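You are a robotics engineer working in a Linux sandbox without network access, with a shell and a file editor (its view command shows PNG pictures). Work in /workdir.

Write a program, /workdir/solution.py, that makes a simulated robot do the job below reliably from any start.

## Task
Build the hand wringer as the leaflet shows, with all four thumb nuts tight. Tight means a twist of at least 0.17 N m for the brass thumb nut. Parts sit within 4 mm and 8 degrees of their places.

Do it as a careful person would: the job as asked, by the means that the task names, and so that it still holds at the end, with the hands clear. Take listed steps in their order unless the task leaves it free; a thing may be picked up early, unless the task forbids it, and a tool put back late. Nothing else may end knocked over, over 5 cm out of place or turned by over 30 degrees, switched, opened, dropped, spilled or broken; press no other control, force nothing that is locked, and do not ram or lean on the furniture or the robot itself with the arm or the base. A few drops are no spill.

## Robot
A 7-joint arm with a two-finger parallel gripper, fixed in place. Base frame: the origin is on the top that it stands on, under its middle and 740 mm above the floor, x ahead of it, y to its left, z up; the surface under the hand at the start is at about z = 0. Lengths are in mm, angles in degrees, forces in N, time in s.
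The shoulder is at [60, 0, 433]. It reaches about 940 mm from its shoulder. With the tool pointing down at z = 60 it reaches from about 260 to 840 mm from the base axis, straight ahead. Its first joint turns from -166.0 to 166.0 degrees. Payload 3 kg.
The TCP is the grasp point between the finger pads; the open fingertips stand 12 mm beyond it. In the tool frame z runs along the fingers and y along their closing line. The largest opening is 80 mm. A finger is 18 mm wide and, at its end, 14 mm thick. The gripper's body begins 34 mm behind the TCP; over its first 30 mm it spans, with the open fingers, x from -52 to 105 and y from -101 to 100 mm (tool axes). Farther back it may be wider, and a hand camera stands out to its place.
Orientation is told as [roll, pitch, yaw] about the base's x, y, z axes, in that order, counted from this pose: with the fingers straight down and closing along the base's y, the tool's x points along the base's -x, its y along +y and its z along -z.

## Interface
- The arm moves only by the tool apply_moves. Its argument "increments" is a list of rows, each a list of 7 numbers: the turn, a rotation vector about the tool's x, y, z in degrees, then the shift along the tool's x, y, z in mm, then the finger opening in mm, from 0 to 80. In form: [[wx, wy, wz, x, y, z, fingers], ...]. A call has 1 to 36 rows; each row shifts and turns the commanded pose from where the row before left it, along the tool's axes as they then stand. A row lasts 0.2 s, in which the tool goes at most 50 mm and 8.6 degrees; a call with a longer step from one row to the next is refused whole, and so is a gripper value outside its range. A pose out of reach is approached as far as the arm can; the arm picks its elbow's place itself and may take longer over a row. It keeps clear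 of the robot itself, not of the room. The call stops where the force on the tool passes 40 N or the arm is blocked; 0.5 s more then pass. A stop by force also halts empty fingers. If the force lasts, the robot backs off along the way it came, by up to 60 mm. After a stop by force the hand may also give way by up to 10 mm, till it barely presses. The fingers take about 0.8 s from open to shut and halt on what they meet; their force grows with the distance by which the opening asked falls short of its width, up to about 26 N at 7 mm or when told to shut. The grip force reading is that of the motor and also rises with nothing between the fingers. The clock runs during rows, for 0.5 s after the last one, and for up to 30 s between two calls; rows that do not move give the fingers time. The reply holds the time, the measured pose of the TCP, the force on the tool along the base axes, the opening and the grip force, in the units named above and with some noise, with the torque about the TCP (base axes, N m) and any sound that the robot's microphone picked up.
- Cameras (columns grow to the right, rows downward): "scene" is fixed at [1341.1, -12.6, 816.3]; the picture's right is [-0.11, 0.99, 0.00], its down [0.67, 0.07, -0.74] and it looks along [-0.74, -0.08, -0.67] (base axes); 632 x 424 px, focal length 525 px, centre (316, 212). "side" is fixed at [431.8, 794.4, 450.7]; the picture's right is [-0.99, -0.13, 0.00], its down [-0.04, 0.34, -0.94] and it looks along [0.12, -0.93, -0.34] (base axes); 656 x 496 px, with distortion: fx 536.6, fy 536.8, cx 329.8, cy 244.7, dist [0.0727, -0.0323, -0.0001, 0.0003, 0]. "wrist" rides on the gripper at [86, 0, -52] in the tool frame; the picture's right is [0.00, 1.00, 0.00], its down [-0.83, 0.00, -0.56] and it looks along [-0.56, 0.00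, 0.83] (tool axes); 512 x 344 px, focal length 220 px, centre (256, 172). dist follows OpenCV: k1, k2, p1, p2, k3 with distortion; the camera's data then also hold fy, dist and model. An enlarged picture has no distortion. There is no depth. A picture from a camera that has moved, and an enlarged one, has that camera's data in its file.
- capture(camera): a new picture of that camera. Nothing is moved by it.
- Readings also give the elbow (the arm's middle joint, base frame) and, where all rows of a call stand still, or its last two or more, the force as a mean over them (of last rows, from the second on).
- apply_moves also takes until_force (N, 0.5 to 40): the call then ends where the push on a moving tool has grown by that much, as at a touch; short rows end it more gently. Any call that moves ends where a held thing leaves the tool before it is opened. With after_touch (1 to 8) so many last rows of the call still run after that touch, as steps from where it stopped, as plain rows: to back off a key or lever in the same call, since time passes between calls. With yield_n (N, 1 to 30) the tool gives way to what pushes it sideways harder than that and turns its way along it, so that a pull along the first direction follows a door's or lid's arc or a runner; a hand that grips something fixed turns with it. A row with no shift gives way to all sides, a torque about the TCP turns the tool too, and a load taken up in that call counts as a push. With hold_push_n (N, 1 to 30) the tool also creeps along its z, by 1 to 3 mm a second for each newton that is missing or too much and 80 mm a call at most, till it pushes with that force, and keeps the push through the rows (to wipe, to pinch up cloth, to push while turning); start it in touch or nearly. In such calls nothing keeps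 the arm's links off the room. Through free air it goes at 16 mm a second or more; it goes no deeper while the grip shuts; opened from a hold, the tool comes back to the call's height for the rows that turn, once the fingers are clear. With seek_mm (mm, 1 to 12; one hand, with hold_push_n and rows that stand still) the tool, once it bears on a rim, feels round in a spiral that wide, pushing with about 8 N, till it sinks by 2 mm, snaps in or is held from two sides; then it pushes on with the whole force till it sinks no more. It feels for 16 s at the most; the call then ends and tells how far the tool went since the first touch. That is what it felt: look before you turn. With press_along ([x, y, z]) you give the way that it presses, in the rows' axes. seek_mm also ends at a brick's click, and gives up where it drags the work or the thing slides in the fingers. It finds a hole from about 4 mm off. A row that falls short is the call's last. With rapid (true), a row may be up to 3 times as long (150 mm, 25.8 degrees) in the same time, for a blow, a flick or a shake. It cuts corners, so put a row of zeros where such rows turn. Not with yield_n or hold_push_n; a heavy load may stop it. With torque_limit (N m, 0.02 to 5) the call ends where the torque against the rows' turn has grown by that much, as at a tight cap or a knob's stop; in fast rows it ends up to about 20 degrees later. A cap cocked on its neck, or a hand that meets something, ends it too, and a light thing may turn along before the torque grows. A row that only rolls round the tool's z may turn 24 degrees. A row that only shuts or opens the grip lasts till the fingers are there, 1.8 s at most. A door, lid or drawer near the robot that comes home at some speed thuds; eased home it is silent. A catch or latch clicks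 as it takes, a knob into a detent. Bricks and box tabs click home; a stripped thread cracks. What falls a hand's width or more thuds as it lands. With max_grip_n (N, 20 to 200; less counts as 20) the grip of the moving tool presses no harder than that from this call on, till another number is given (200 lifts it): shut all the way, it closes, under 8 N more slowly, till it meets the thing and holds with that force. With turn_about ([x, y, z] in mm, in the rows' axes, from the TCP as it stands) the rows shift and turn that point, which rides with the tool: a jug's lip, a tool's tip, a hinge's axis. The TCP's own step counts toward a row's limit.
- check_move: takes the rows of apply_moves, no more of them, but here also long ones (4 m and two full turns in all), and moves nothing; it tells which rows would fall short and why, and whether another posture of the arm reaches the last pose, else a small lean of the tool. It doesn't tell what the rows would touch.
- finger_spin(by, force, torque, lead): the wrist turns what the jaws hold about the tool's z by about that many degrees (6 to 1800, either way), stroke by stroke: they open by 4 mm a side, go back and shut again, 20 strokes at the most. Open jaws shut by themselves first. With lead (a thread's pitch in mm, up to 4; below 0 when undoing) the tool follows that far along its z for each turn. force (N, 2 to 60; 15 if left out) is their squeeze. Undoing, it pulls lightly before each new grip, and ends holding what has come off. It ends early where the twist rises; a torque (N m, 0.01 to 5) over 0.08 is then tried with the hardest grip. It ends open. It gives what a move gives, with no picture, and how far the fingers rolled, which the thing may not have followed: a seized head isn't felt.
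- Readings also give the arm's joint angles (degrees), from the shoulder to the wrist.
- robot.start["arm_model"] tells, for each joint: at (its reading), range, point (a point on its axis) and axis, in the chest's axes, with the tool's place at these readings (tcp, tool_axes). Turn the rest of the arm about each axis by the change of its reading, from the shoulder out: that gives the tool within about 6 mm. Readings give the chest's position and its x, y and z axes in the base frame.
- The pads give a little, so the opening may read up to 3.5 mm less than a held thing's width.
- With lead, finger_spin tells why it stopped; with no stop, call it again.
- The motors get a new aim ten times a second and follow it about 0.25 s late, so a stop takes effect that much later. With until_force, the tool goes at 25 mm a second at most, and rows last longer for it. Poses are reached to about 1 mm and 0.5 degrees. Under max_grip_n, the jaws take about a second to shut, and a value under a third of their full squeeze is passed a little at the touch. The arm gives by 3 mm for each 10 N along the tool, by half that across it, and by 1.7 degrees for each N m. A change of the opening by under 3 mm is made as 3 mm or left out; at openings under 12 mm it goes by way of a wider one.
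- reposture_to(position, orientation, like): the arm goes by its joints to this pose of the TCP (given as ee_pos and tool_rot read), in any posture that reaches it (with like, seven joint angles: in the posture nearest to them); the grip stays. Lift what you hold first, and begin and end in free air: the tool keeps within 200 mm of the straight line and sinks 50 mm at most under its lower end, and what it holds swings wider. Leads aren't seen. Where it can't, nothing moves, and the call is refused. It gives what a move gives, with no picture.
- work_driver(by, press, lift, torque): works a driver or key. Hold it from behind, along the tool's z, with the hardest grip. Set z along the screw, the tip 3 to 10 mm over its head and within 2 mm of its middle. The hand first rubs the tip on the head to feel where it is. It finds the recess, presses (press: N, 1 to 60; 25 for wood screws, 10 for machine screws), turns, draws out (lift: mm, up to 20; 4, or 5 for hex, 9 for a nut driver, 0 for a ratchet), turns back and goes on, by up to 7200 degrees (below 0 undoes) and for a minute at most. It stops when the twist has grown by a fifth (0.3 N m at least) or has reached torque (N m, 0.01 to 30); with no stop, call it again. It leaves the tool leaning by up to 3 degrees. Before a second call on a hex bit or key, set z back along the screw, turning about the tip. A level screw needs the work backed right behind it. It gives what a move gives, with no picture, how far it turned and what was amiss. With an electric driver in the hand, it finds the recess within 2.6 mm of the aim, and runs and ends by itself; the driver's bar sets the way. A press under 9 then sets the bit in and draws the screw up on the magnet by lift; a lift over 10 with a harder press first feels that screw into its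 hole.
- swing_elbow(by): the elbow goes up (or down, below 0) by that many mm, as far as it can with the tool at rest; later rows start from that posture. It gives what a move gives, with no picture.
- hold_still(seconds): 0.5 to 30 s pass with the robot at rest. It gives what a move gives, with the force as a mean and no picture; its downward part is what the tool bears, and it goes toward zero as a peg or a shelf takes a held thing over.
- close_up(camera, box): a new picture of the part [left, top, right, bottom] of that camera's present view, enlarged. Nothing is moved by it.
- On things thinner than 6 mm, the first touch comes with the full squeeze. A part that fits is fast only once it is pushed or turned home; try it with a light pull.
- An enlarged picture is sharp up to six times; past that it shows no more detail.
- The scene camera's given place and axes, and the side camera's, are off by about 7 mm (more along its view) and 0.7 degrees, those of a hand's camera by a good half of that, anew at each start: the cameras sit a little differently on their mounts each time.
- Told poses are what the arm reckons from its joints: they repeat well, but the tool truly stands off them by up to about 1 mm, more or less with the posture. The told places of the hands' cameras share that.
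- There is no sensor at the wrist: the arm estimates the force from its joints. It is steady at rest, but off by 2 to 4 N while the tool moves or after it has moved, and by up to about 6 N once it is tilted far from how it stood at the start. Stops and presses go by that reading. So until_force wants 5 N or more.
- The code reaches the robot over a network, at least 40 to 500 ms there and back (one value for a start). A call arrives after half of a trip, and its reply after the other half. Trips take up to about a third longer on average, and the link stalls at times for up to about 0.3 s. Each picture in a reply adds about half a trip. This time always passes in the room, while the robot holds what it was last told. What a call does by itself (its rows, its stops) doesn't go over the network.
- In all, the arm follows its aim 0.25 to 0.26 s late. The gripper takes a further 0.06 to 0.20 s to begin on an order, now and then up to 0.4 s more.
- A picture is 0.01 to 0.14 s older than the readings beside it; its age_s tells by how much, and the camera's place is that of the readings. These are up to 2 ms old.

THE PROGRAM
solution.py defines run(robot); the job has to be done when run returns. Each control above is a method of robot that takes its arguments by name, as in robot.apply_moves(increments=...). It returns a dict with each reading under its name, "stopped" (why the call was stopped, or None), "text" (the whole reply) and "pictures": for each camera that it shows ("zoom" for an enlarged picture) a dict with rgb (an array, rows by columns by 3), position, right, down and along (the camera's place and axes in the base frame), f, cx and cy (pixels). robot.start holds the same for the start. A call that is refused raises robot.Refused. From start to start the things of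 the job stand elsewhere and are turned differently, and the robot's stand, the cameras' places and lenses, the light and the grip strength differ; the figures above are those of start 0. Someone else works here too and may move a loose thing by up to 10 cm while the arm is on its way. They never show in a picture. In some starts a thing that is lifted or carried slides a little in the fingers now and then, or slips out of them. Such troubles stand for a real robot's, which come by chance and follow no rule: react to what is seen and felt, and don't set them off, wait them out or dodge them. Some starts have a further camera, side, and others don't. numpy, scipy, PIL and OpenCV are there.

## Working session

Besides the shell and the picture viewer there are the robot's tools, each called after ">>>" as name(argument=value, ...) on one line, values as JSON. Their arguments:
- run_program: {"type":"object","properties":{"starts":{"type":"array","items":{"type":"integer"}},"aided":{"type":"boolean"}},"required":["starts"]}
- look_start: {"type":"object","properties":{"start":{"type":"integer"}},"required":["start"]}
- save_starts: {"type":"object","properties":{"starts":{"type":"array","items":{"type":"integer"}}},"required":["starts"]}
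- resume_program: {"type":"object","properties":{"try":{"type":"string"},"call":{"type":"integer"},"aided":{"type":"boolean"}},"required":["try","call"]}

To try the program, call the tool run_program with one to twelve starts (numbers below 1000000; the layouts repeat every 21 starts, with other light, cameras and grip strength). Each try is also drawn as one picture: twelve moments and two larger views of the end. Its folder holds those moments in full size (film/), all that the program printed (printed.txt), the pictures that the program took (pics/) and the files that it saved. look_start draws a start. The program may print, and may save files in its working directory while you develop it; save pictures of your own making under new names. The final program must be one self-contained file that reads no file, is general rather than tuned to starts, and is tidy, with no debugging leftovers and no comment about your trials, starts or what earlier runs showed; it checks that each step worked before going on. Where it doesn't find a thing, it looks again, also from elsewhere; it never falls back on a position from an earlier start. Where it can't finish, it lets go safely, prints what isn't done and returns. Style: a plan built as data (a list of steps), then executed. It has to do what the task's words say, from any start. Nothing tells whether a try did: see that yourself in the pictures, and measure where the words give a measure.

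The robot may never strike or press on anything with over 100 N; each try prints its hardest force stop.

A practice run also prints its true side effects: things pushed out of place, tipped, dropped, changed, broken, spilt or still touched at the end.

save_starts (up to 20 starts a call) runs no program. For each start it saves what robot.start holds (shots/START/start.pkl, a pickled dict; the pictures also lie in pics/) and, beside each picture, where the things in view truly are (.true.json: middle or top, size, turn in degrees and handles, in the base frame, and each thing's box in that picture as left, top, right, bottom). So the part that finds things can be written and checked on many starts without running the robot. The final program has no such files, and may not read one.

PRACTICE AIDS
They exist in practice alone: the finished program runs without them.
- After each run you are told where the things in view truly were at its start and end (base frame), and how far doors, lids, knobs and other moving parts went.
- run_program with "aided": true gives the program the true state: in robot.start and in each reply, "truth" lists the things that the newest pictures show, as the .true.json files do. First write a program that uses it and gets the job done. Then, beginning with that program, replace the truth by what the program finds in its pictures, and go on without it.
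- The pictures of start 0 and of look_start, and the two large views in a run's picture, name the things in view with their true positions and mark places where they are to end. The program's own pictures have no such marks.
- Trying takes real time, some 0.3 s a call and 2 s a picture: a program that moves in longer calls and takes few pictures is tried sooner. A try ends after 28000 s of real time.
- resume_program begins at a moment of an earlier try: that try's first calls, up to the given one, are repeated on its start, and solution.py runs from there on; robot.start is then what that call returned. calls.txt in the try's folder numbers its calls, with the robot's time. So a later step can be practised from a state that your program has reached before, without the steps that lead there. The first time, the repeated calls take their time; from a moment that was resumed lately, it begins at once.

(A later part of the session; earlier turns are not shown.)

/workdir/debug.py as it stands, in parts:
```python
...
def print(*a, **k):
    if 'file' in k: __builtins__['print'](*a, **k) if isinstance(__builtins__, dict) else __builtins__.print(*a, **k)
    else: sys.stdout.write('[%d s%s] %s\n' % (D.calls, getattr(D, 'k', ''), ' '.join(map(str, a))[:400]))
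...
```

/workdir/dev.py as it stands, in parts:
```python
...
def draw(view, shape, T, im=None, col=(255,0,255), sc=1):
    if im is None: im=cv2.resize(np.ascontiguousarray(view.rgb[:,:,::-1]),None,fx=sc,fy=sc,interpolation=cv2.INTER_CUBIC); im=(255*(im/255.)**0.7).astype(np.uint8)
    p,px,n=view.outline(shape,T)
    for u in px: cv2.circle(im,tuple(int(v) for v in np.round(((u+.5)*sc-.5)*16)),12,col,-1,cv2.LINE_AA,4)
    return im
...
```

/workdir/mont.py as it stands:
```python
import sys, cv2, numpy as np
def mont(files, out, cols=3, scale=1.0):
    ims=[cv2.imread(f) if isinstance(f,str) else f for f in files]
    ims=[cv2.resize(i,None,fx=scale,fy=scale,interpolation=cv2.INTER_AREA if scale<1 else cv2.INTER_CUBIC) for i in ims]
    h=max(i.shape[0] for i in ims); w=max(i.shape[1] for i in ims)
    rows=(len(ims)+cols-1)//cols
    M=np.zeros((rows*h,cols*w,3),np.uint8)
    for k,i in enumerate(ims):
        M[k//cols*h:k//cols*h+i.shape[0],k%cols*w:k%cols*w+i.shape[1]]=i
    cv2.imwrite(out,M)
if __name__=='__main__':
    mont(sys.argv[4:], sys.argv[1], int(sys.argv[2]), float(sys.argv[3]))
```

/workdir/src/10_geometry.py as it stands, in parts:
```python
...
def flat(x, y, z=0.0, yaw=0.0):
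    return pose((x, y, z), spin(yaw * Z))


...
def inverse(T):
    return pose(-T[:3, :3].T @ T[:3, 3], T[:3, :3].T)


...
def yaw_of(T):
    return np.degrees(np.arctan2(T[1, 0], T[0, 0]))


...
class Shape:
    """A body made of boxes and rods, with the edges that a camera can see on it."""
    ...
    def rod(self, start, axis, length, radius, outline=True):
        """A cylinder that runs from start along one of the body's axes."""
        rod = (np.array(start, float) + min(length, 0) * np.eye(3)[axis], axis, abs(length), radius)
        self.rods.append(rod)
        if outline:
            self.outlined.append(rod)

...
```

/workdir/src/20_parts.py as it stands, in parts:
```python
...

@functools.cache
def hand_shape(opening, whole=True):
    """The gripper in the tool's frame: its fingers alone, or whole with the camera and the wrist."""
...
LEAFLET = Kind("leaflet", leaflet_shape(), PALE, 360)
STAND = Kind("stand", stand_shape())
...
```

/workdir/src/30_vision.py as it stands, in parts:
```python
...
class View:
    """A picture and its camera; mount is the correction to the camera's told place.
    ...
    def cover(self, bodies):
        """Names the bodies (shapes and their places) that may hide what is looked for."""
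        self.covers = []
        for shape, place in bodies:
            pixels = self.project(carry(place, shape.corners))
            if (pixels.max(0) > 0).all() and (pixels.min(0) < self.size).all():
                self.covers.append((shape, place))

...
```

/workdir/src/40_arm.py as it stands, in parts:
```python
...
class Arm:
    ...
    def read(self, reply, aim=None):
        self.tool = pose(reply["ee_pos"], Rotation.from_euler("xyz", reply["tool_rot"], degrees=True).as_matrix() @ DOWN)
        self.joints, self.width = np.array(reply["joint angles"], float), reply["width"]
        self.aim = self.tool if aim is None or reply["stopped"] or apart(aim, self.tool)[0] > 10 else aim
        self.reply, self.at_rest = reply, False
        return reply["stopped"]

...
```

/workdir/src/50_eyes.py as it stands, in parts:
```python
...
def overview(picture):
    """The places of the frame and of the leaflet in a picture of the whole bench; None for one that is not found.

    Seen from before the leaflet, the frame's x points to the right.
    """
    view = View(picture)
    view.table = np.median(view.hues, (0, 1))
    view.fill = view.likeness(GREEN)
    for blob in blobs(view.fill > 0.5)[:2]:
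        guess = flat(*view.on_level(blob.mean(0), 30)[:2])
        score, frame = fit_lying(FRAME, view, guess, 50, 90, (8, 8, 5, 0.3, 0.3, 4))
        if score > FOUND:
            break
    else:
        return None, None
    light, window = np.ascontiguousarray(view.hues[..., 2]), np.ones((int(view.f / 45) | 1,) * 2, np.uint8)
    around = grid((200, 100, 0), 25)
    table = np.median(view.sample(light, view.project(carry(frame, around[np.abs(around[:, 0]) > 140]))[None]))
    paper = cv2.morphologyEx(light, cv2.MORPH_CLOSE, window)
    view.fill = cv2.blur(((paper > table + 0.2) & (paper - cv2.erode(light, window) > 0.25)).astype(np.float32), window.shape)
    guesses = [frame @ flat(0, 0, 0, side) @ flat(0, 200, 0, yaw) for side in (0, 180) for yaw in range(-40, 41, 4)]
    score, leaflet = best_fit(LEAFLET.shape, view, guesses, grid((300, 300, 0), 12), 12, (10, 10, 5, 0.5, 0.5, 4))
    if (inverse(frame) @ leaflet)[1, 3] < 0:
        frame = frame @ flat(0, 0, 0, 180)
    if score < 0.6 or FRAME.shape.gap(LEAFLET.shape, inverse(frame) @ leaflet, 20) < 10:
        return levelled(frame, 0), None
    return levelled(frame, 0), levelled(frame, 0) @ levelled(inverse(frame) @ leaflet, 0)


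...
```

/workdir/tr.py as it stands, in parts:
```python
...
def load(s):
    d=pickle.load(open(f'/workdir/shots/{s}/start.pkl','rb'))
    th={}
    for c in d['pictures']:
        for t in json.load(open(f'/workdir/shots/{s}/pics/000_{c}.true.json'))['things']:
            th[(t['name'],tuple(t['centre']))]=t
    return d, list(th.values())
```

```bash
cd /workdir; for r in 032_start1 032_start5 032_start6 036_start8 036_start15 036_start20; do echo "== $r"; grep -B4 "slipped" runs/$r/trace.txt | grep -v "^--" | cut -c1-165 | sed 's/  */ /g'; done
```

```text
== 032_start1
[72] fit 41 drip tray pic 36 score 0.63 at [526.82 278.77 164.67] yaw 178.8 d [-0.6 0.26 0.14] [ 0.15 -0.31 0.39] 0.0s
[72] fit 42 drip tray pic 36 score 0.65 at [526.93 278.48 165.87] yaw 178.5 d [-0.72 0.54 1.35] [0.4 0.64 0.15] 0.1s
[73] fit 43 frame pic 37 score 0.68 at [524.44 204.18 -0.29] yaw 178.4 d [-0.22 0.27 -0.29] [ 0.02 0.02 -0.01] 0.3s
[74] apply_moves 8 t121 [523.4 204.9 180.2] [ 0.1 19.8 -2. ] F [-0.5 -3.3 1.7] w 31.2 g 0.0 stopped in row 8: the held thing left the tool 
[74] SETBACK the drip tray has slipped out of the jaws
== 032_start5
[94] apply_moves 15 10.0 t128 [ 702.4 -209.9 29.2] [ 0. 20.1 -46. ] F [-2.3 -0.1 -0.4] w 68.1 g 0.0 
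[95] apply_moves 1 t130 [ 702.4 -210. 29.2] [ 0. 20.1 -46. ] F [-2.6 0.1 -0.3] w 55.1 g 40.3 
[96] apply_moves 7 25 t132 [ 702.7 -210.1 59.2] [ 0. 20.1 -46. ] F [-1.1 0.4 -1.8] w 55.1 g 41.0 
[97] apply_moves 11 t134 [ 702.5 -209.7 139.3] [ 0.1 20.2 -46. ] F [-1.4 0.4 -1. ] w 0.0 g 10.8 stopped in row 6: the held thing left the tool 
[97] SETBACK the drip tray has slipped out of the jaws
== 032_start6
[109] apply_moves 8 10.0 t203 [387.2 32.2 13.9] [ -0.1 -0.1 -72.8] F [-0.5 -0.3 0.9] w 35.2 g 0.1 
[110] apply_moves 1 t204 [387.2 32.1 14. ] [ -0.1 -0.1 -72.8] F [-0.6 -0.1 0.7] w 22.1 g 39.0 
[111] apply_moves 6 25 t206 [387.8 32.3 43.1] [ -0.1 -0.1 -72.8] F [-0.3 0. -1.2] w 22.1 g 38.7 
[112] apply_moves 12 t208 [387.5 33.2 105.8] [ 0. -0.1 -72.8] F [ 0. 0.6 -0.4] w 0.0 g 29.2 stopped in row 5: the held thing left the tool 
[112] SETBACK the lower block has slipped out of the jaws
== 036_start8
[65] apply_moves 15 10.0 t92 [248.8 48. 18.8] [-0.3 19.9 51.5] F [ 3. -0.6 -0.9] w 68.0 g 0.0 
[66] apply_moves 1 t93 [249.2 48.3 18.8] [ 0.1 20.2 51.7] F [ 1.8 -1.9 -1.4] w 55.2 g 33.9 
[67] apply_moves 6 25 t95 [249.3 48.3 48.8] [ 0.1 20.1 51.7] F [ 2.2 -1.6 -0.8] w 55.2 g 34.2 
[68] apply_moves 13 t98 [296.4 60.3 149.8] [ 0.3 19.9 51.8] F [ 2.3 -0.5 0.2] w 8.1 g 0.0 stopped in row 8: the held thing left the tool 
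[68] SETBACK the drip tray has slipped out of the jaws
[508] apply_moves 3 t861 [ 376.7 -161.7 54.5] [-0.3 0. 29.9] F [ 1.2 -1.1 0.8] w 35.4 g 0.0 
[509] apply_moves 8 10.0 t863 [ 376.5 -161.9 15.8] [-0.3 0. 29.8] F [-0.7 0.3 1.8] w 35.4 g 0.0 
[510] apply_moves 1 t864 [ 376.3 -162. 15.6] [ 0.2 -0.2 29.8] F [-0.9 -0.1 1.2] w 23.1 g 34.0 
[511] apply_moves 7 25 t866 [ 376.3 -161.9 34.2] [ 0.2 -0.2 29.8] F [ 1. 0. -0.5] w 0.0 g 23.6 stopped in row 5: the held thing left the tool 
[511] SETBACK the thumb nut has slipped out of the jaws
[576] apply_moves 8 10.0 t1006 [ 604.5 -117.6 15.6] [ 0.2 0. 165.1] F [ 2. -1.9 0.1] w 36.3 g 0.0 
[577] apply_moves 1 t1007 [ 604.3 -117.5 15.1] [ 0.1 0. 165.1] F [ 1.7 -1.5 -0.2] w 22.7 g 34.5 
[578] apply_moves 6 25 t1008 [ 604.3 -117.5 44.4] [ 0.2 0. 165.1] F [ 0.5 -1.7 -0.6] w 22.7 g 33.9 
[579] apply_moves 12 t1010 [ 604.7 -117.5 121.3] [ 0.1 0.1 165.1] F [ 0.4 -1. 0.5] w 0.0 g 23.6 stopped in row 6: the held thing left the tool 
[579] SETBACK the thumb nut has slipped out of the jaws
== 036_start15
[436] apply_moves 3 t673 [ 399.1 -107.1 53.3] [ 0.1 -0.1 -47.9] F [ 1.7 -0.7 -0.8] w 30.3 g 0.0 
[437] apply_moves 8 10.0 t675 [ 398.8 -106.8 14.7] [ 0.1 -0.1 -47.9] F [ 0.6 -0.1 -0.1] w 30.3 g 0.1 
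[438] apply_moves 1 t676 [ 398.8 -106.8 14.6] [ 0. -0.1 -47.9] F [ 0.7 0. -0.1] w 17.4 g 38.8 
[439] apply_moves 7 25 t678 [ 398.8 -106.9 44.3] [ 0.1 -0.1 -47.9] F [-0.3 1.1 -0.9] w 0.0 g 28.1 stopped in row 7: the held thing left the tool 
[439] SETBACK the yoke has slipped out of the jaws
[705] apply_moves 15 10.0 t1239 [ 720.3 -136.7 15.7] [ -0.1 -0.2 139.2] F [ 0.4 0.5 -1.6] w 50.1 g 0.1 
[706] apply_moves 1 t1240 [ 720.3 -136.6 15.8] [ -0.1 -0.1 139.1] F [ 0.3 0.7 -1.3] w 36.9 g 38.9 
[707] apply_moves 7 25 t1242 [ 720.3 -136.8 45.7] [ -0.2 -0.1 139. ] F [-0.2 -0.3 -1.5] w 36.9 g 38.9 
[708] apply_moves 12 t1245 [ 721.2 -136.2 199.8] [ -0.2 0.1 139.1] F [ 1. 0.9 -0.8] w 8.7 g 0.0 stopped in row 11: the held thing left the tool 
[708] SETBACK the feed board has slipped out of the jaws
== 036_start20
[165] apply_moves 5 t243 [847.7 -80.1 109.4] [ 0. 25. 110.4] F [-1.8 0.3 0.5] w 48.3 g 0.1 
[166] apply_moves 15 10.0 t247 [ 858.5 -109. 44.8] [ 0. 24.9 110.4] F [-3. -0.5 0.6] w 48.3 g 0.1 
[167] apply_moves 1 t248 [ 858.7 -108.6 44.8] [ -0.1 25. 110.4] F [-3.4 -1. 0.8] w 35.7 g 23.3 
[168] apply_moves 7 25 t250 [ 858.7 -109.3 72.3] [ -0.1 24.9 110.4] F [-1.6 -0.7 0.4] w 0.0 g 17.9 stopped in row 7: the held thing left the tool 
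[168] SETBACK the crank roller has slipped out of the jaws
```

```bash
cd /workdir; grep -E "SETBACK|inspect|fit .*thumb nut" runs/036_start8/trace.txt | awk -F'[][]' '$2>=575 && $2<=745' | cut -c1-130 | sed 's/  */ /g'; echo; awk -F'[][]' '$2>=168 && $2<=219' runs/036_start20/trace.txt | grep -E "fit|SETB" | cut -c1-130 | sed 's/  */ /g' | head -20;  awk -F'[][]' '$2>=708' runs/036_start15/trace.txt | grep -E "fit|SETB" | cut -c1-130 | sed 's/  */ /g' | head -12
```

```text
[579] SETBACK the thumb nut has slipped out of the jaws
[584] fit 172 thumb nut pic 144 score 0.68 at [ 590.24 -173.68 -0.53] yaw 0.0 d [-5.49 0.52 -0.53] [ 0.01 -0.01 0.01] 0.1s
[588] fit 173 thumb nut pic 145 score 0.80 at [644.58 -54.78 0.62] yaw -0.0 d [ 0.11 -0.83 0.62] [-0.05 0.03 -0.01] 0.1s
[596] fit 174 thumb nut pic 146 score 0.79 at [ 495.69 -166.98 166.83] yaw -15.9 d [-0.2 -0.77 0.6 ] [-0.23 0.5 -0.01] 0.0s
[596] fit 175 thumb nut pic 146 score 0.81 at [ 495.94 -167.05 167. ] yaw -15.9 d [ 0.06 -0.77 0.78] [-0.28 0.44 -0.01] 0.1s
[601] fit 177 thumb nut pic 148 score 0.75 at [ 496.32 -166.18 157.86] yaw -15.8 d [ 0.34 -0.02 0.24] [-0.04 0.04 0. ] 0.0s
[601] fit 178 thumb nut pic 148 score 0.76 at [ 496.44 -166.22 157.94] yaw -15.8 d [ 0.47 -0.02 0.31] [-0.04 -0.03 0. ] 0.1s
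[614] fit 181 thumb nut pic 151 score 0.81 at [ 495.29 -168.18 142. ] yaw -15.8 d [ 0.14 -0.36 -3.66] [-0.92 0.25 0. ] 0.1s
[614] inspect thumb nut at (112, -25) [0.36 0.95]
[639] fit 184 thumb nut pic 154 score 0.83 at [ 495.54 -168.26 136.24] yaw -15.8 d [ 0.18 -0.35 -3.47] [-0.87 0.1 -0. ] 0.2s
[639] inspect thumb nut at (112, -25) [0.34 0.87]
[644] fit 185 thumb nut pic 155 score 0.81 at [ 332.4 -128.3 0.61] yaw -0.0 d [-0.22 -1.13 0.61] [ 0.04 0.05 -0.01] 0.0s
[652] fit 186 thumb nut pic 156 score 0.84 at [ 615.77 -362.26 165.86] yaw -15.9 d [-0.39 -0.69 0.68] [-0.01 0.47 0.02] 0.0s
[652] fit 187 thumb nut pic 156 score 0.85 at [ 615.96 -362.62 166.11] yaw -15.9 d [-0.11 -0.98 0.93] [-0.16 0.39 0.02] 0.1s
[657] fit 189 thumb nut pic 158 score 0.80 at [ 616.91 -362.1 157.51] yaw -16.0 d [ 0.35 -0.39 0.38] [-0.06 0.09 0.01] 0.0s
[657] fit 190 thumb nut pic 158 score 0.81 at [ 617.04 -362.34 157.67] yaw -16.0 d [ 0.54 -0.58 0.55] [-0.17 -0.03 -0. ] 0.1s
[668] fit 193 thumb nut pic 161 score 0.78 at [ 616.75 -363.26 143.14] yaw -15.8 d [ 0.5 -0.15 -2.8 ] [-0.21 0.02 0. ] 0.1s
[668] inspect thumb nut at (-112, 25) [0.23 0.21]
[693] fit 196 thumb nut pic 164 score 0.78 at [ 616.49 -363.49 136.68] yaw -15.7 d [ 0.34 -0.18 -2.99] [-0.22 0.08 0. ] 0.1s
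[693] inspect thumb nut at (-112, 25) [0.15 0.23]
[698] fit 197 thumb nut pic 165 score 0.71 at [ 588.82 -174.66 -1.39] yaw 0.0 d [-1.42 -0.98 -1.39] [-0.01 0.01 0.02] 0.1s
[706] fit 198 thumb nut pic 166 score 0.17 at [ 460.15 -203.5 165.49] yaw -0.7 d [-0.41 -0.4 0.17] [-0.15 0.11 -0.01] 0.0s
[706] fit 199 thumb nut pic 166 score 0.45 at [ 459.67 -202.87 162.86] yaw -0.7 d [-0.91 0.23 -2.46] [0.38 0.3 0.02] 0.1s
[711] fit 201 thumb nut pic 168 score 0.45 at [ 459.29 -202.78 157.29] yaw -0.6 d [-0.04 -0.03 -0.08] [-0.05 0.19 0.03] 0.0s
[711] fit 202 thumb nut pic 168 score 0.45 at [ 459.25 -202.8 157.36] yaw -0.7 d [-0.08 -0.05 -0.01] [-0.1 0.29 -0. ] 0.1s
[722] fit 205 thumb nut pic 171 score 0.69 at [ 459.69 -203.8 132.63] yaw -0.6 d [ 0.24 -1.01 -13.21] [-1.61 -0.37 0. ] 0.1s
[726] fit 207 thumb nut pic 173 score 0.79 at [ 459.2 -202.95 133.08] yaw -0.7 d [ -0.02 -0.37 -12.77] [-1.03 0.63 0. ] 0.1s
[730] fit 209 thumb nut pic 175 score 0.76 at [ 459.96 -203.55 132.46] yaw -0.6 d [ 0.63 -0.76 -12.72] [-1.45 -0.43 0. ] 0.1s
[730] inspect thumb nut at (112, 25) [6.83 1.21]
[730] SETBACK the thumb nut stands 7 mm and 1 degrees off its seat
[735] fit 211 thumb nut pic 177 score 0.76 at [ 459.84 -203.55 132.34] yaw -0.6 d [ 0.58 -0.79 -12.74] [-1.42 -0.35 0. ] 0.1s
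[739] fit 213 thumb nut pic 179 score 0.76 at [ 459.26 -202.99 133.09] yaw -0.7 d [ -0.04 -0.32 -12.73] [-0.87 0.66 0. ] 0.1s
[743] fit 215 thumb nut pic 181 score 0.72 at [ 459.46 -203.81 132.9 ] yaw -0.6 d [ 0.21 -0.98 -12.84] [-1.3 0.07 0. ] 0.1s
[743] inspect thumb nut at (112, 25) [6.79 1.09]
[743] SETBACK the thumb nut stands 7 mm and 1 degrees off its seat

[168] SETBACK the crank roller has slipped out of the jaws
[204] fit 65 crank roller pic 66 score 0.20 at [ 128.12 -530.41 40. ] yaw -2.9 d [-58.44 -1.23 -0. ] [ 0. 0.03 -2.9 ] 2.5
[219] SETBACK the arm can't get at the crank roller
[708] SETBACK the feed board has slipped out of the jaws
[713] fit 211 feed board pic 178 score 0.75 at [ 724.23 -135.36 -0.12] yaw -40.7 d [-0.16 0.13 -0.12] [ -0.04 -0. -40.68] 0.
[717] fit 212 feed board pic 179 score 0.94 at [ 724.19 -135.31 0.33] yaw -40.8 d [-0.07 0.01 0.33] [ 0. -0.05 -0.13] 0.1s
[727] fit 213 feed board pic 180 score 0.87 at [ 589.61 -222.89 165.38] yaw 135.7 d [-1.43 -0.17 -0.16] [ 0.04 -0.12 0.06] 0.0s
[727] fit 214 feed board pic 180 score 0.87 at [ 589.84 -223.06 165.16] yaw 135.8 d [-1.71 -0.15 -0.39] [ 0.09 -0.05 0.09] 0.1s
[728] fit 215 frame pic 181 score 0.69 at [ 566.89 -243.69 -0.55] yaw 135.6 d [ 0.7 -0.65 -0.55] [-0.02 -0.01 0.13] 0.3s
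[732] fit 216 feed board pic 182 score 0.78 at [ 530.12 -282.92 65.07] yaw 135.9 d [-0.82 -0.23 -0.21] [-0.07 -0.09 0.1 ] 0.0s
[732] fit 217 feed board pic 182 score 0.78 at [ 530.23 -282.99 64.95] yaw 135.9 d [-0.95 -0.24 -0.33] [-0.12 -0.08 0.1 ] 0.2s
[741] fit 218 frame pic 183 score 0.72 at [ 567.06 -243.9 0.02] yaw 135.7 d [-0.27 0.04 0.02] [-0.03 -0.01 0.04] 0.3s
[742] fit 219 feed board pic 184 score 0.94 at [ 529.42 -282.79 49.53] yaw 135.7 d [-0.24 0.1 -2.45] [ 1.02 -0.49 0.01] 0.2s
[742] SETBACK the arm can't get at the feed board
[743] SETBACK the arm can't get at the feed board
```

```bash
cd /workdir; grep "fit" runs/036_start12/trace.txt | head -8 | cut -c1-150; python3 mont.py v/m.png 2 1.0 runs/036_start12/fits/001.jpg runs/036_start12/fits/003.jpg runs/036_start12/fits/005.jpg runs/036_start12/fits/007.jpg; cat dev.py | head -40; cat tr.py
```

```text
[0] fit 0 frame pic None score 0.77 at [ 419.71 -231.6     0.87] yaw -55.4 d [  4.81 -16.95   0.87] [ -0.13   0.5  -55.44] 4.3s
[0] fit 1 leaflet pic None score 0.59 at [ 265.53 -312.93   -3.8 ] yaw 144.5 d [32.97 -7.49 -5.82] [ 0.3  -0.63 59.98] 1.1s
[3] fit 2 frame pic 0 score 0.77 at [ 419.77 -231.85    0.78] yaw -55.4 d [  4.61 -17.07   0.78] [ -0.14   0.5  -55.44] 1.8s
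[3] fit 3 leaflet pic 0 score 0.57 at [ 255.59 -301.54   -0.73] yaw 147.2 d [43.62  3.6  -2.78] [-0.18  0.19 62.62] 0.9s
[5] fit 4 frame pic 1 score 0.77 at [ 419.43 -230.55    1.57] yaw -55.5 d [  4.38 -15.68   1.57] [ -0.14   0.5  -55.47] 4.8s
[5] fit 5 leaflet pic 1 score 0.60 at [ 254.88 -300.38   -0.24] yaw 147.4 d [43.38  3.92 -3.09] [-0.18  0.17 62.82] 3.6s
[8] fit 6 frame pic 2 score 0.77 at [ 420.07 -233.1    -0.05] yaw -55.4 d [  5.07 -18.61  -0.05] [ -0.14   0.5  -55.44] 7.9s
[8] fit 7 leaflet pic 2 score 0.56 at [ 264.2  -308.69   -0.55] yaw 144.5 d [38.52 -5.22 -1.7 ] [ 0.15 -0.54 59.99] 6.6s
import pickle, json, glob, sys, time
for _f in ('10_geometry','20_parts','30_vision','40_arm','50_eyes','60_plan','70_job'): exec(open(f'/workdir/src/{_f}.py').read())
from mont import mont
np.set_printoptions(precision=2,suppress=True,linewidth=170)
def draw(view, shape, T, im=None, col=(255,0,255), sc=1):
    if im is None: im=cv2.resize(np.ascontiguousarray(view.rgb[:,:,::-1]),None,fx=sc,fy=sc,interpolation=cv2.INTER_CUBIC); im=(255*(im/255.)**0.7).astype(np.uint8)
    p,px,n=view.outline(shape,T)
    for u in px: cv2.circle(im,tuple(int(v) for v in np.round(((u+.5)*sc-.5)*16)),12,col,-1,cv2.LINE_AA,4)
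    return im
def dimfit(make, dims, views, to_camera, sigma, dsig=1.0, reach=10, rounds=10, x=None, fixed=()):
    """dev: like adjust, with the dims free too"""
    names=[n for n in dims if n not in fixed]; sigma=np.r_[sigma,[dsig]*len(names)]; n0=len(sigma)-len(names)
    x=np.r_[np.zeros(n0) if x is None else x, np.zeros(len(names))]
    def mk(x): return make(**{**dims,**{n:dims[n]+v for n,v in zip(names,x[n0:])}})
    for width in np.r_[np.geomspace(reach/2,0.9,rounds),0.9,0.9]:
        N,b=np.diag(1/sigma**2),-x/sigma**2; sh=mk(x); shs=[mk(x+1e-4*e) for e in np.eye(len(x))[n0:]]; st=[]
        for k,v in enumerate(views):
            T=to_camera(x[:n0],k); keep,P,px,nr=v.outline(sh,T)
            if len(P)<4: st.append((0,0)); continue
            off,w=v.ridges(px,nr,int(2.5*width)+1); fo=(w*(np.abs(off)<1.5)).max(1).mean()
            w=w*np.exp(-.5*(off/width)**2); tot=w.sum(1); miss=(w*off).sum(1)/(tot+1e-6); tr=tot/(tot+.3)/(1+width)**2
            J=[((v.pixels(carry(to_camera(x[:n0]+e,k),P))-px)*nr).sum(1)*100 for e in .01*np.eye(n0)]
            for s2 in shs:
                P2=s2.edges(inverse(T)[:3,3])[0]
                J.append(((v.pixels(carry(T,P2[keep]))-px)*nr).sum(1)*1e4 if len(P2)==len(keep) else 0*miss)
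            J=np.stack(J,1); N+=J.T@(J*tr[:,None]); b+=J.T@(miss*tr); st.append((round(fo,2),round(float(np.sqrt((miss**2*tr).sum()/tr.sum())),2)))
        x+=np.linalg.solve(N,b)
    sd=np.sqrt(np.diag(np.linalg.inv(N)))
    print(' '.join(f'{n}={dims[n]+v:.2f}({s:.2f})' for n,v,s in zip(names,x[n0:],sd[n0:]))); print([(round(float(a),2),b) for a,b in st])
    return x[:n0], mk(x)
def pic(run, n):
    f=sorted((x for x in glob.glob(f'/workdir/runs/{run}/pics/*.png') if int(x.split('/')[-1].split('_')[0])>0),key=lambda x:int(x.split('/')[-1].split('_')[0]))[n]
    d=json.load(open(f[:-4]+'.json')); d['rgb']=cv2.imread(f)[:,:,::-1].copy(); return d
import pickle, json, numpy as np
def load(s):
    d=pickle.load(open(f'/workdir/shots/{s}/start.pkl','rb'))
    th={}
    for c in d['pictures']:
        for t in json.load(open(f'/workdir/shots/{s}/pics/000_{c}.true.json'))['things']:
            th[(t['name'],tuple(t['centre']))]=t
    return d, list(th.values())
```

View /workdir/v/m.png

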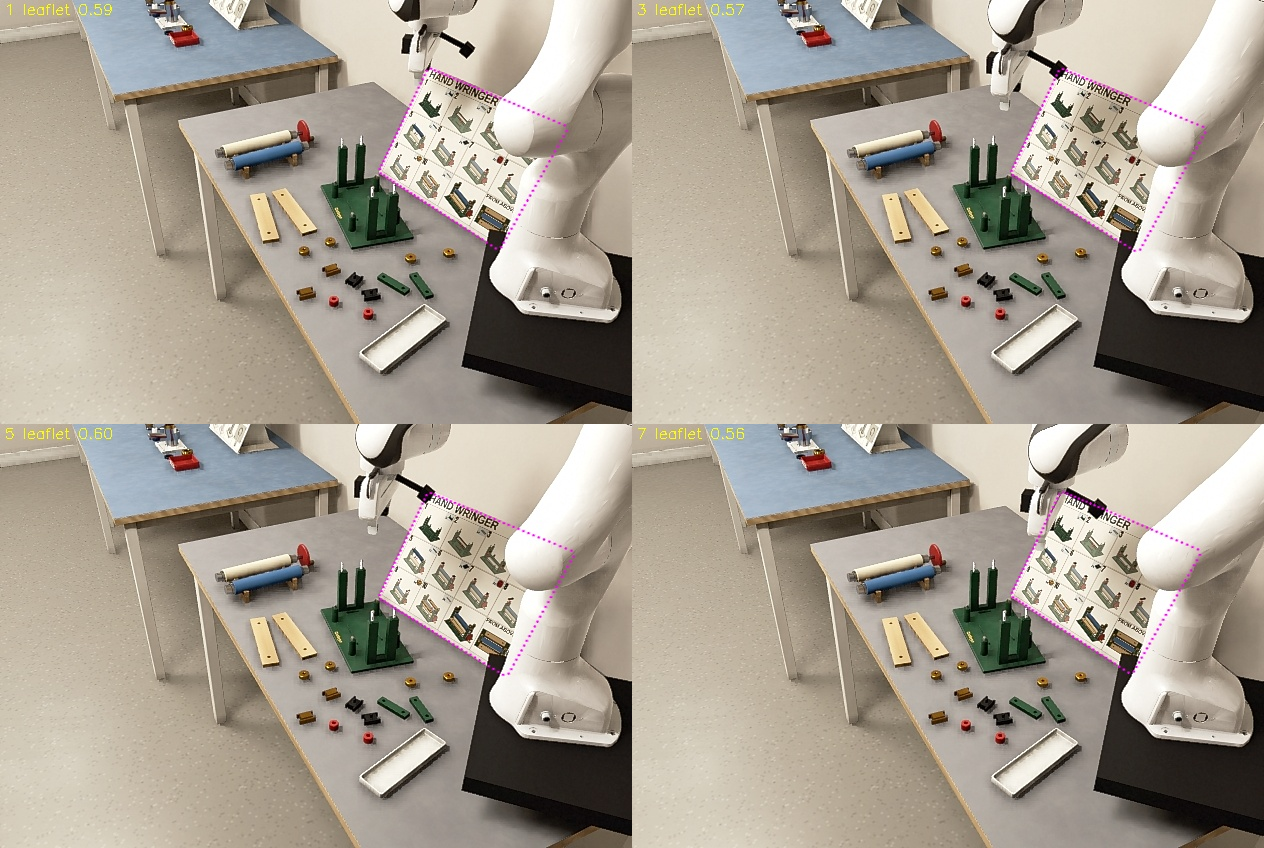

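>>> save_starts(starts=[41,42,43,44,45,46,47,48,49,50,51,52,53,54,55,56,57,58,59,60])

```text
shots/41: start.pkl, pics/000_scene.true.json, pics/000_wrist.true.json, pics/000_side.true.json
shots/42: start.pkl, pics/000_scene.true.json, pics/000_wrist.true.json, pics/000_side.true.json
shots/43: start.pkl, pics/000_scene.true.json, pics/000_wrist.true.json, pics/000_side.true.json
shots/44: start.pkl, pics/000_scene.true.json, pics/000_wrist.true.json, pics/000_side.true.json
shots/45: start.pkl, pics/000_scene.true.json, pics/000_wrist.true.json, pics/000_side.true.json
shots/46: start.pkl, pics/000_scene.true.json, pics/000_wrist.true.json, pics/000_side.true.json
shots/47: start.pkl, pics/000_scene.true.json, pics/000_wrist.true.json, pics/000_side.true.json
shots/48: start.pkl, pics/000_scene.true.json, pics/000_wrist.true.json, pics/000_side.true.json
shots/49: start.pkl, pics/000_scene.true.json, pics/000_wrist.true.json, pics/000_side.true.json
shots/50: start.pkl, pics/000_scene.true.json, pics/000_wrist.true.json, pics/000_side.true.json
shots/51: start.pkl, pics/000_scene.true.json, pics/000_wrist.true.json, pics/000_side.true.json
shots/52: start.pkl, pics/000_scene.true.json, pics/000_wrist.true.json, pics/000_side.true.json
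shots/53: start.pkl, pics/000_scene.true.json, pics/000_wrist.true.json, pics/000_side.true.json
shots/54: start.pkl, pics/000_scene.true.json, pics/000_wrist.true.json, pics/000_side.true.json
shots/55: start.pkl, pics/000_scene.true.json, pics/000_wrist.true.json, pics/000_side.true.json
shots/56: start.pkl, pics/000_scene.true.json, pics/000_wrist.true.json, pics/000_side.true.json
shots/57: start.pkl, pics/000_scene.true.json, pics/000_wrist.true.json, pics/000_side.true.json
shots/58: start.pkl, pics/000_scene.true.json, pics/000_wrist.true.json, pics/000_side.true.json
shots/59: start.pkl, pics/000_scene.true.json, pics/000_wrist.true.json, pics/000_side.true.json
shots/60: start.pkl, pics/000_scene.true.json, pics/000_wrist.true.json, pics/000_side.true.json
```

>>> save_starts(starts=[61,62,63,64,65,66,67,68,69,70,71,72,73,74,75,76,77,78,79,80])

```text
shots/61: start.pkl, pics/000_scene.true.json, pics/000_wrist.true.json, pics/000_side.true.json
shots/62: start.pkl, pics/000_scene.true.json, pics/000_wrist.true.json, pics/000_side.true.json
shots/63: start.pkl, pics/000_scene.true.json, pics/000_wrist.true.json, pics/000_side.true.json
shots/64: start.pkl, pics/000_scene.true.json, pics/000_wrist.true.json, pics/000_side.true.json
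shots/65: start.pkl, pics/000_scene.true.json, pics/000_wrist.true.json, pics/000_side.true.json
shots/66: start.pkl, pics/000_scene.true.json, pics/000_wrist.true.json, pics/000_side.true.json
shots/67: start.pkl, pics/000_scene.true.json, pics/000_wrist.true.json, pics/000_side.true.json
shots/68: start.pkl, pics/000_scene.true.json, pics/000_wrist.true.json, pics/000_side.true.json
shots/69: start.pkl, pics/000_scene.true.json, pics/000_wrist.true.json, pics/000_side.true.json
shots/70: start.pkl, pics/000_scene.true.json, pics/000_wrist.true.json, pics/000_side.true.json
shots/71: start.pkl, pics/000_scene.true.json, pics/000_wrist.true.json, pics/000_side.true.json
shots/72: start.pkl, pics/000_scene.true.json, pics/000_wrist.true.json, pics/000_side.true.json
shots/73: start.pkl, pics/000_scene.true.json, pics/000_wrist.true.json, pics/000_side.true.json
shots/74: start.pkl, pics/000_scene.true.json, pics/000_wrist.true.json, pics/000_side.true.json
shots/75: start.pkl, pics/000_scene.true.json, pics/000_wrist.true.json, pics/000_side.true.json
shots/76: start.pkl, pics/000_scene.true.json, pics/000_wrist.true.json, pics/000_side.true.json
shots/77: start.pkl, pics/000_scene.true.json, pics/000_wrist.true.json, pics/000_side.true.json
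shots/78: start.pkl, pics/000_scene.true.json, pics/000_wrist.true.json, pics/000_side.true.json
shots/79: start.pkl, pics/000_scene.true.json, pics/000_wrist.true.json, pics/000_side.true.json
shots/80: start.pkl, pics/000_scene.true.json, pics/000_wrist.true.json, pics/000_side.true.json
```

>>> save_starts(starts=[20,81,82,83,84,85,86,87,88,89,90,91,92,93,94,95,96,97,98,99])

```text
shots/20: start.pkl, pics/000_scene.true.json, pics/000_wrist.true.json, pics/000_side.true.json
shots/81: start.pkl, pics/000_scene.true.json, pics/000_wrist.true.json, pics/000_side.true.json
shots/82: start.pkl, pics/000_scene.true.json, pics/000_wrist.true.json, pics/000_side.true.json
shots/83: start.pkl, pics/000_scene.true.json, pics/000_wrist.true.json, pics/000_side.true.json
shots/84: start.pkl, pics/000_scene.true.json, pics/000_wrist.true.json, pics/000_side.true.json
shots/85: start.pkl, pics/000_scene.true.json, pics/000_wrist.true.json, pics/000_side.true.json
shots/86: start.pkl, pics/000_scene.true.json, pics/000_wrist.true.json, pics/000_side.true.json
shots/87: start.pkl, pics/000_scene.true.json, pics/000_wrist.true.json, pics/000_side.true.json
shots/88: start.pkl, pics/000_scene.true.json, pics/000_wrist.true.json, pics/000_side.true.json
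shots/89: start.pkl, pics/000_scene.true.json, pics/000_wrist.true.json, pics/000_side.true.json
shots/90: start.pkl, pics/000_scene.true.json, pics/000_wrist.true.json, pics/000_side.true.json
shots/91: start.pkl, pics/000_scene.true.json, pics/000_wrist.true.json, pics/000_side.true.json
shots/92: start.pkl, pics/000_scene.true.json, pics/000_wrist.true.json, pics/000_side.true.json
shots/93: start.pkl, pics/000_scene.true.json, pics/000_wrist.true.json, pics/000_side.true.json
shots/94: start.pkl, pics/000_scene.true.json, pics/000_wrist.true.json, pics/000_side.true.json
shots/95: start.pkl, pics/000_scene.true.json, pics/000_wrist.true.json, pics/000_side.true.json
shots/96: start.pkl, pics/000_scene.true.json, pics/000_wrist.true.json, pics/000_side.true.json
shots/97: start.pkl, pics/000_scene.true.json, pics/000_wrist.true.json, pics/000_side.true.json
shots/98: start.pkl, pics/000_scene.true.json, pics/000_wrist.true.json, pics/000_side.true.json
shots/99: start.pkl, pics/000_scene.true.json, pics/000_wrist.true.json, pics/000_side.true.json
```

```bash
cd /workdir; python3 - <<'E'
p='/workdir/src/50_eyes.py'; s=open(p).read()
s=s.replace('''    view = View(picture)
    view.table = np.median(view.hues, (0, 1))
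''','''    view = View(picture)
    view.table = np.median(view.hues, (0, 1))
    view.cover([(STAND.shape, np.eye(4)), (shoulder_shape(), np.eye(4))])
''')
open(p,'w').write(s)
p='/workdir/src/20_parts.py'; s=open(p).read()
s=s.replace('''@functools.cache
def hand_shape''','''def shoulder_shape():
    """The room in which the robot's shoulder turns."""
    s = Shape()
    s.rod((60, 0, 365), 2, 160, 125, outline=False)
    return s


@functools.cache
def hand_shape''')
open(p,'w').write(s)
E
cat > t1.py <<'E'
from dev import *
from tr import load
leaf=pickle.load(open('leaf.pkl','rb'))
bf=best_fit; sc=[]
def best_fit(*a,**k):
    r=bf(*a,**k); sc.append(round(float(r[0]),2)); return r
import dev; dev.best_fit=best_fit
for s in eval(sys.argv[1]):
    d,th=load(s); t0=time.time(); sc.clear(); r=overview(d['pictures']['scene']); tf=[t for t in th if t['name']=='wringer frame'][0]; Ft=flat(*tf['centre'][:2],0,tf['yaw'])
    if r[1] is None: print(s,s%21,sc,None,'!!!',flush=True); continue
    e=inverse(Ft)@r[0]; rel=inverse(r[0])@r[1]
    print(s,s%21,sc,e[:2,3].round(),round(yaw_of(e),1),'leaf',rel[:2,3].round(),round(yaw_of(rel),1),'!!!' if np.abs(e[:2,3]).max()>35 or abs(yaw_of(e))>5 else '',flush=True)
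E
export OMP_NUM_THREADS=1 OPENBLAS_NUM_THREADS=1; (python3 t1.py "range(0,50)" > /tmp/o1.txt & python3 t1.py "range(50,100)" > /tmp/o2.txt; wait); cat /tmp/o1.txt /tmp/o2.txt | sort -k2,2n -k1,1n | sed 's/  */ /g' | awk '{l=$2; $2=""; a[l]=a[l] " |" $0} END{for(i=0;i<21;i++) print i": "a[i]}' | sed 's/\. / /g; s/\.\]/]/g; s/\[ /[/g'
```

```text
0:  |0  [0.71, 0.87] [3 -7] -0.5 leaf [95 160] 10.6 |21  [0.81, 0.78] [-2 -6] -0.1 leaf [96 156] 11.5 |42  [0.78, 0.74] [-11 -2] 0.2 leaf [88 159] 11.8 |63  [0.71, 0.91] [4 -2] -0.2 leaf [96 158] 10.6 |84  [0.73, 0.75] [5 -5] -1.2 leaf [88 158] 11.4
1:  |1  [0.77, 0.85] [8 15] 0.0 leaf [1 189] 5.0 |22  [0.76, 0.82] [-3 14] -0.3 leaf [1 189] 5.0 |43  [0.76, 0.89] [4 19] 0.7 leaf [0 190] 4.7 |64  [0.85, 0.75] [3 -4] 0.3 leaf [1 192] 4.2 |85  [0.71, 0.88] [-20 -10] 1.0 leaf [-0 190] 5.1
2:  |2  [0.76, 0.91] [-4 -11] 0.2 leaf [22 206] -12.7 |23  [0.74, 0.91] [-21 -13] 0.3 leaf [28 208] -12.7 |44  [0.74, 0.88] [-9 22] 1.0 leaf [24 207] -12.9 |65  [0.79, 0.91] [13 0] 0.6 leaf [28 207] -12.9 |86  [0.72, 0.85] [-0 2] 0.8 leaf [25 210] -12.0
3:  |3  [0.81, 0.84] [0 8] -0.8 leaf [-97 178] 3.6 |24  [0.77, 0.81] [5 11] -1.6 leaf [-105 181] 4.0 |45  [0.77, 0.81] [13 -6] -0.5 leaf [-103 180] 3.7 |66  [0.66, 0.91] [-3 2] 0.1 leaf [-97 182] 3.2 |87  [0.75, 0.77] [3 -6] -0.6 leaf [-106 181] 3.7
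4:  |4  [0.78, 0.73] [-2 1] 0.6 leaf [163 150] -8.6 |25  [0.76, 0.71] [-2 1] -0.2 leaf [164 148] -9.0 |46  [0.78, 0.87] [6 -13] -0.2 leaf [171 148] -9.2 |67  [0.76, 0.9] [-18 -19] 0.4 leaf [171 148] -9.1 |88  [0.74, 0.59] None !!!
5:  |5  [0.7, 0.91] [-6 -3] 0.0 leaf [87 204] 5.3 |26  [0.71, 0.91] [-20 2] -0.0 leaf [85 203] 5.4 |47  [0.79, 0.82] [8 -1] -0.3 leaf [82 203] 5.6 |68  [0.8, 0.91] [8 -5] -0.1 leaf [82 204] 5.8 |89  [0.77, 0.71] [6 -8] 0.0 leaf [83 203] 5.7
6:  |6  [0.75, 0.82] [-6 4] -0.3 leaf [80 216] -1.9 |27  [0.69, 0.91] [-4 8] 0.6 leaf [87 219] -1.5 |48  [0.69, 0.76] [-5 1] 0.6 leaf [84 221] -1.0 |69  [0.74, 0.91] [-4 12] 0.2 leaf [85 218] -1.5 |90  [0.76, 0.69] [10 1] -1.0 leaf [80 217] -1.0
7:  |7  [0.74, 0.87] [-16 -8] 0.6 leaf [200 120] -7.7 |28  [0.76, 0.9] [-13 -9] 0.3 leaf [194 117] -7.9 |49  [0.7, 0.89] [29 -8] -1.8 leaf [184 112] -7.4 |70  [0.71, 0.69] [32 -25] -1.3 leaf [183 121] -6.5 |91  [0.78, 0.82] [-5 -17] 1.0 leaf [187 116] -7.1
8:  |8  [0.79, 0.71] [7 -1] -0.2 leaf [172 158] 11.2 |29  [0.78, 0.82] [-22 -2] 0.5 leaf [188 146] 10.9 |50  [0.76, 0.82] [-2 17] 0.1 leaf [187 149] 11.1 |71  [0.7, 0.81] [-1 -7] 0.2 leaf [172 159] 11.5 |92  [0.75, 0.91] [4 -7] 0.2 leaf [184 156] 10.7
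9:  |9  [0.73, 0.91] [-2 -7] -0.9 leaf [-57 195] -2.4 |30  [0.79, 0.77] [1 -12] -0.4 leaf [-62 195] -2.2 |51  [0.72, 0.91] [-13 9] 1.0 leaf [-56 195] -2.6 |72  [0.72, 0.8] [1 -14] -0.3 leaf [-59 190] -2.2 |93  [0.8, 0.63] [5 -18] -0.1 leaf [-61 194] -1.8
10:  |10  [0.73, 0.73] [10 8] -0.2 leaf [103 147] -21.6 |31  [0.73, 0.89] [6 -7] -0.5 leaf [106 147] -20.0 |52  [0.69, 0.87] [9 -7] 0.2 leaf [112 146] -20.7 |73  [0.75, 0.86] [1 8] 0.6 leaf [112 146] -20.5 |94  [0.79, 0.78] [-20 6] 0.5 leaf [112 137] -20.2
11:  |11  [0.72, 0.84] [3 -3] -0.2 leaf [106 181] 14.7 |32  [0.7, 0.73] [-13 -1] 0.3 leaf [109 183] 14.4 |53  [0.74, 0.79] [14 -2] -0.0 leaf [101 182] 14.7 |74  [0.72, 0.78] [-6 5] 0.3 leaf [115 177] 14.8 |95  [0.75, 0.64] [0 -11] 0.6 leaf [119 184] 14.5
12:  |12  [0.77, 0.82] [15 13] -0.4 leaf [27 172] 20.4 |33  [0.69, 0.9] [15 23] -0.1 leaf [38 173] 21.4 |54  [0.73, 0.77] [-34 10] -0.0 leaf [27 173] 20.5 |75  [0.82, 0.78] [17 8] -0.8 leaf [36 172] 21.8 |96  [0.79, 0.62] [9 13] -1.3 leaf [31 172] 21.5
13:  |13  [0.72, 0.9] [18 7] -0.8 leaf [-36 165] 4.6 |34  [0.76, 0.9] [-2 8] 0.5 leaf [-36 163] 4.7 |55  [0.74, 0.91] [3 -5] 0.4 leaf [-35 164] 4.6 |76  [0.76, 0.82] [-0 12] -1.6 leaf [-36 162] 5.2 |97  [0.74, 0.89] [-2 1] 0.1 leaf [-37 162] 4.8
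14:  |14  [0.72, 0.88] [8 4] -1.4 leaf [133 165] 14.5 |35  [0.68, 0.91] [21 19] 0.0 leaf [140 168] 13.6 |56  [0.74, 0.86] [1 18] -0.5 leaf [141 168] 14.8 |77  [0.76, 0.8] [5 1] -0.5 leaf [139 169] 13.9 |98  [0.76, 0.89] [-4 1] -0.6 leaf [138 169] 14.3
15:  |15  [0.77, 0.89] [9 -11] -1.3 leaf [53 165] -14.1 |36  [0.79, 0.91] [8 8] 0.1 leaf [57 157] -15.1 |57  [0.74, 0.73] [0 -10] -1.0 leaf [57 159] -14.5 |78  [0.78, 0.77] [4 -3] -1.4 leaf [56 158] -14.3 |99  [0.78, 0.89] [0 -4] -0.1 leaf [58 159] -14.6
16:  |16  [0.79, 0.83] [-5 -3] -0.3 leaf [169 124] -7.0 |37  [0.76, 0.86] [-16 4] 0.7 leaf [173 120] -7.1 |58  [0.7, 0.91] [16 -7] -0.3 leaf [167 128] -7.1 |79  [0.76, 0.77] [-1 -1] -0.9 leaf [168 131] -7.8
17:  |17  [0.77, 0.9] [-7 5] 0.9 leaf [166 170] 17.1 |38  [0.75, 0.83] [4 -0] -0.1 leaf [159 165] 17.3 |59  [0.73, 0.75] [7 1] -0.2 leaf [163 167] 17.3 |80  [0.73, 0.73] [-9 1] -0.2 leaf [164 164] 17.8
18:  |18  [0.78, 0.78] [-9 16] 0.5 leaf [70 151] -9.4 |39  [0.69, 0.9] [-2 3] -0.5 leaf [67 152] -10.2 |60  [0.74, 0.9] [-20 -0] 0.2 leaf [69 152] -9.9 |81  [0.74, 0.91] [5 11] 0.5 leaf [68 152] -10.1
19:  |19  [0.74, 0.84] [16 -3] -0.9 leaf [33 168] -1.6 |40  [0.71, 0.91] [19 -5] -1.3 leaf [31 170] -1.7 |61  [0.75, 0.91] [19 5] -0.7 leaf [37 169] -2.2 |82  [0.75, 0.65] [-14 18] -0.1 leaf [41 166] -1.4
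20:  |20  [0.77, 0.91] [-8 1] 0.5 leaf [128 178] -18.9 |41  [0.74, 0.91] [-3 -9] 0.1 leaf [131 179] -18.9 |62  [0.76, 0.83] [6 -1] -0.3 leaf [122 182] -19.6 |83  [0.7, 0.88] [10 -9] 0.5 leaf [130 177] -18.9
```

```bash
cd /workdir; cat > /tmp/a.py <<'E'
import sys; sys.path.insert(0,'/workdir')
from dev import *
import dev
from tr import load
bf=dev.best_fit; ims=[]
def best_fit(shape,view,g,sh,*a,**k):
    r=bf(shape,view,g,sh,*a,**k)
    if shape is LEAFLET.shape:
        n=len(g)//2; other=max(bf(shape,view,g[:n],sh,*a,**k)[0],0), bf(shape,view,g[n:],sh,*a,**k)[0]
        ims.append(draw(view,shape,inverse(view.camera)@r[1])); print(round(r[0],2),np.round(other,2))
    return r
dev.best_fit=best_fit
for s in (88,93,96,95,82,90): overview(load(s)[0]['pictures']['scene'])
ims=[cv2.resize(i,(632,424)) for i in ims[:4]]
cv2.imwrite('v/m.png',np.vstack([np.hstack(ims[:2]),np.hstack(ims[2:4])]))
E
python3 /tmp/a.py
```

```text
0.59 [0.39 0.67]
0.63 [0.27 0.63]
0.62 [0.38 0.62]
0.64 [0.42 0.64]
0.65 [0.43 0.66]
0.69 [0.31 0.69]
```

View /workdir/v/m.png

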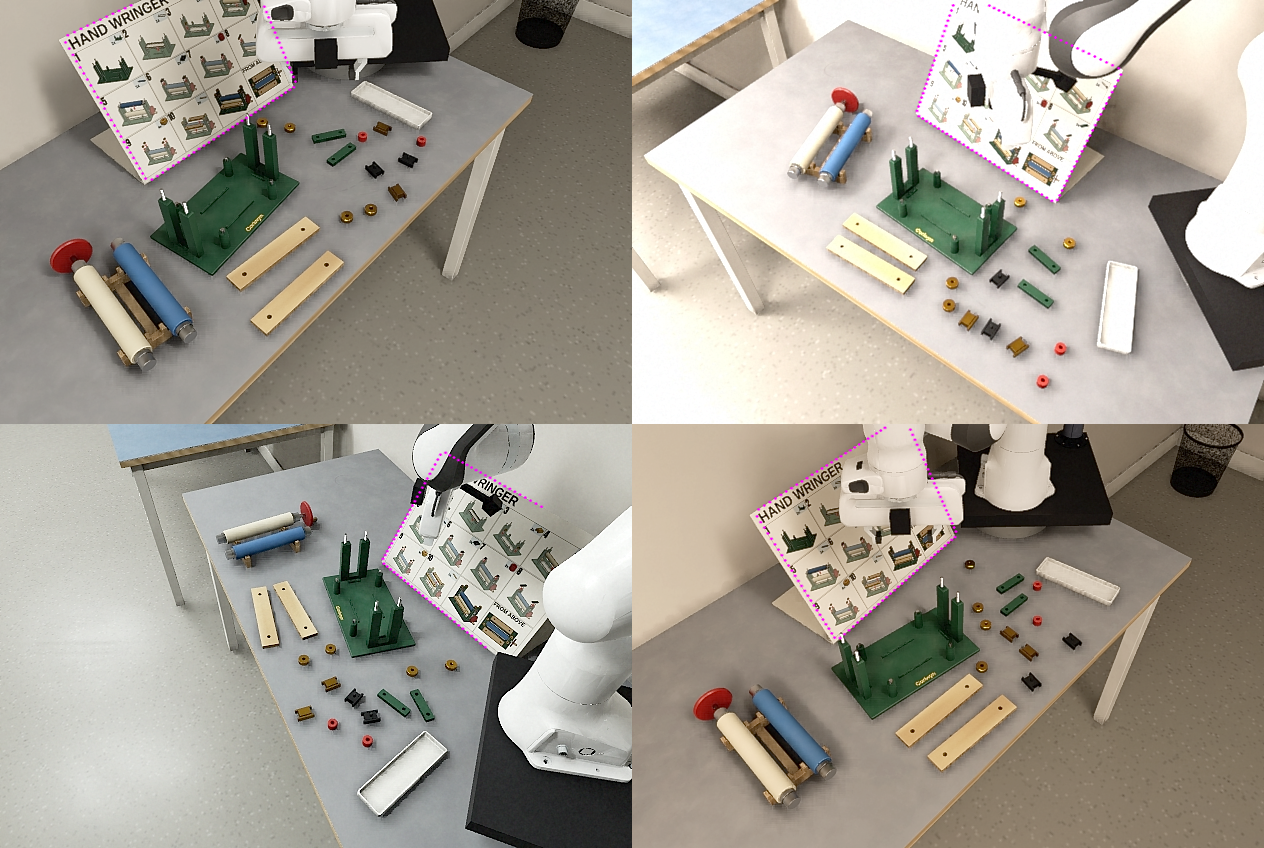

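```bash
cd /workdir; sed -i 's/    if score < 0.6 or FRAME.shape.gap/    if score < SURE or FRAME.shape.gap/' src/50_eyes.py; grep -B3 "doesn't sit" runs/036_start14/trace.txt | cut -c1-150; n=$(grep -B1 "doesn't sit" runs/036_start14/trace.txt | head -1 | awk '{print $3}'); python3 mont.py v/m.png 3 0.85 runs/036_start8/fits/172.jpg runs/036_start8/fits/197.jpg runs/036_start8/fits/199.jpg runs/036_start14/fits/$n.jpg runs/036_start14/fits/$((n+3)).jpg $(ls runs/036_start20/pics/*wrist.png | awk -F/ '{split($NF,a,"_"); if (a[1]+0>168) print}' | head -1)
```

```text
[594]    reposture_to 0  t1003 [443.8 191.9 184.5] [ 0.1 29.9 23.8] F [ 1.6 -0.4  0.9] w 22.8 g 34.0   
[596] fit 176 thumb nut pic 142 score 0.39 at [444.25 191.6  166.18] yaw -21.2 d [-0.12  0.1   0.14] [-0.19  0.   -0.04] 0.0s
[596] fit 177 thumb nut pic 142 score 0.40 at [444.04 191.46 166.48] yaw -21.1 d [-0.26 -0.1   0.45] [-0.64  0.26  0.01] 0.1s
[596] SETBACK the thumb nut doesn't sit in the jaws as it should
--
[598]    reposture_to 0  t1007 [443.5 191.9 183.5] [ 0.1 30.  23.8] F [ 0.7 -1.1  1.9] w 22.8 g 33.9   
[600] fit 178 thumb nut pic 143 score 0.39 at [444.18 191.71 166.05] yaw -21.1 d [-0.11  0.12  0.11] [-0.1  -0.01 -0.02] 0.0s
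[600] fit 179 thumb nut pic 143 score 0.39 at [444.12 191.67 166.13] yaw -21.1 d [-0.14  0.06  0.19] [-0.24  0.06  0.  ] 0.1s
[600] SETBACK the thumb nut doesn't sit in the jaws as it should
```

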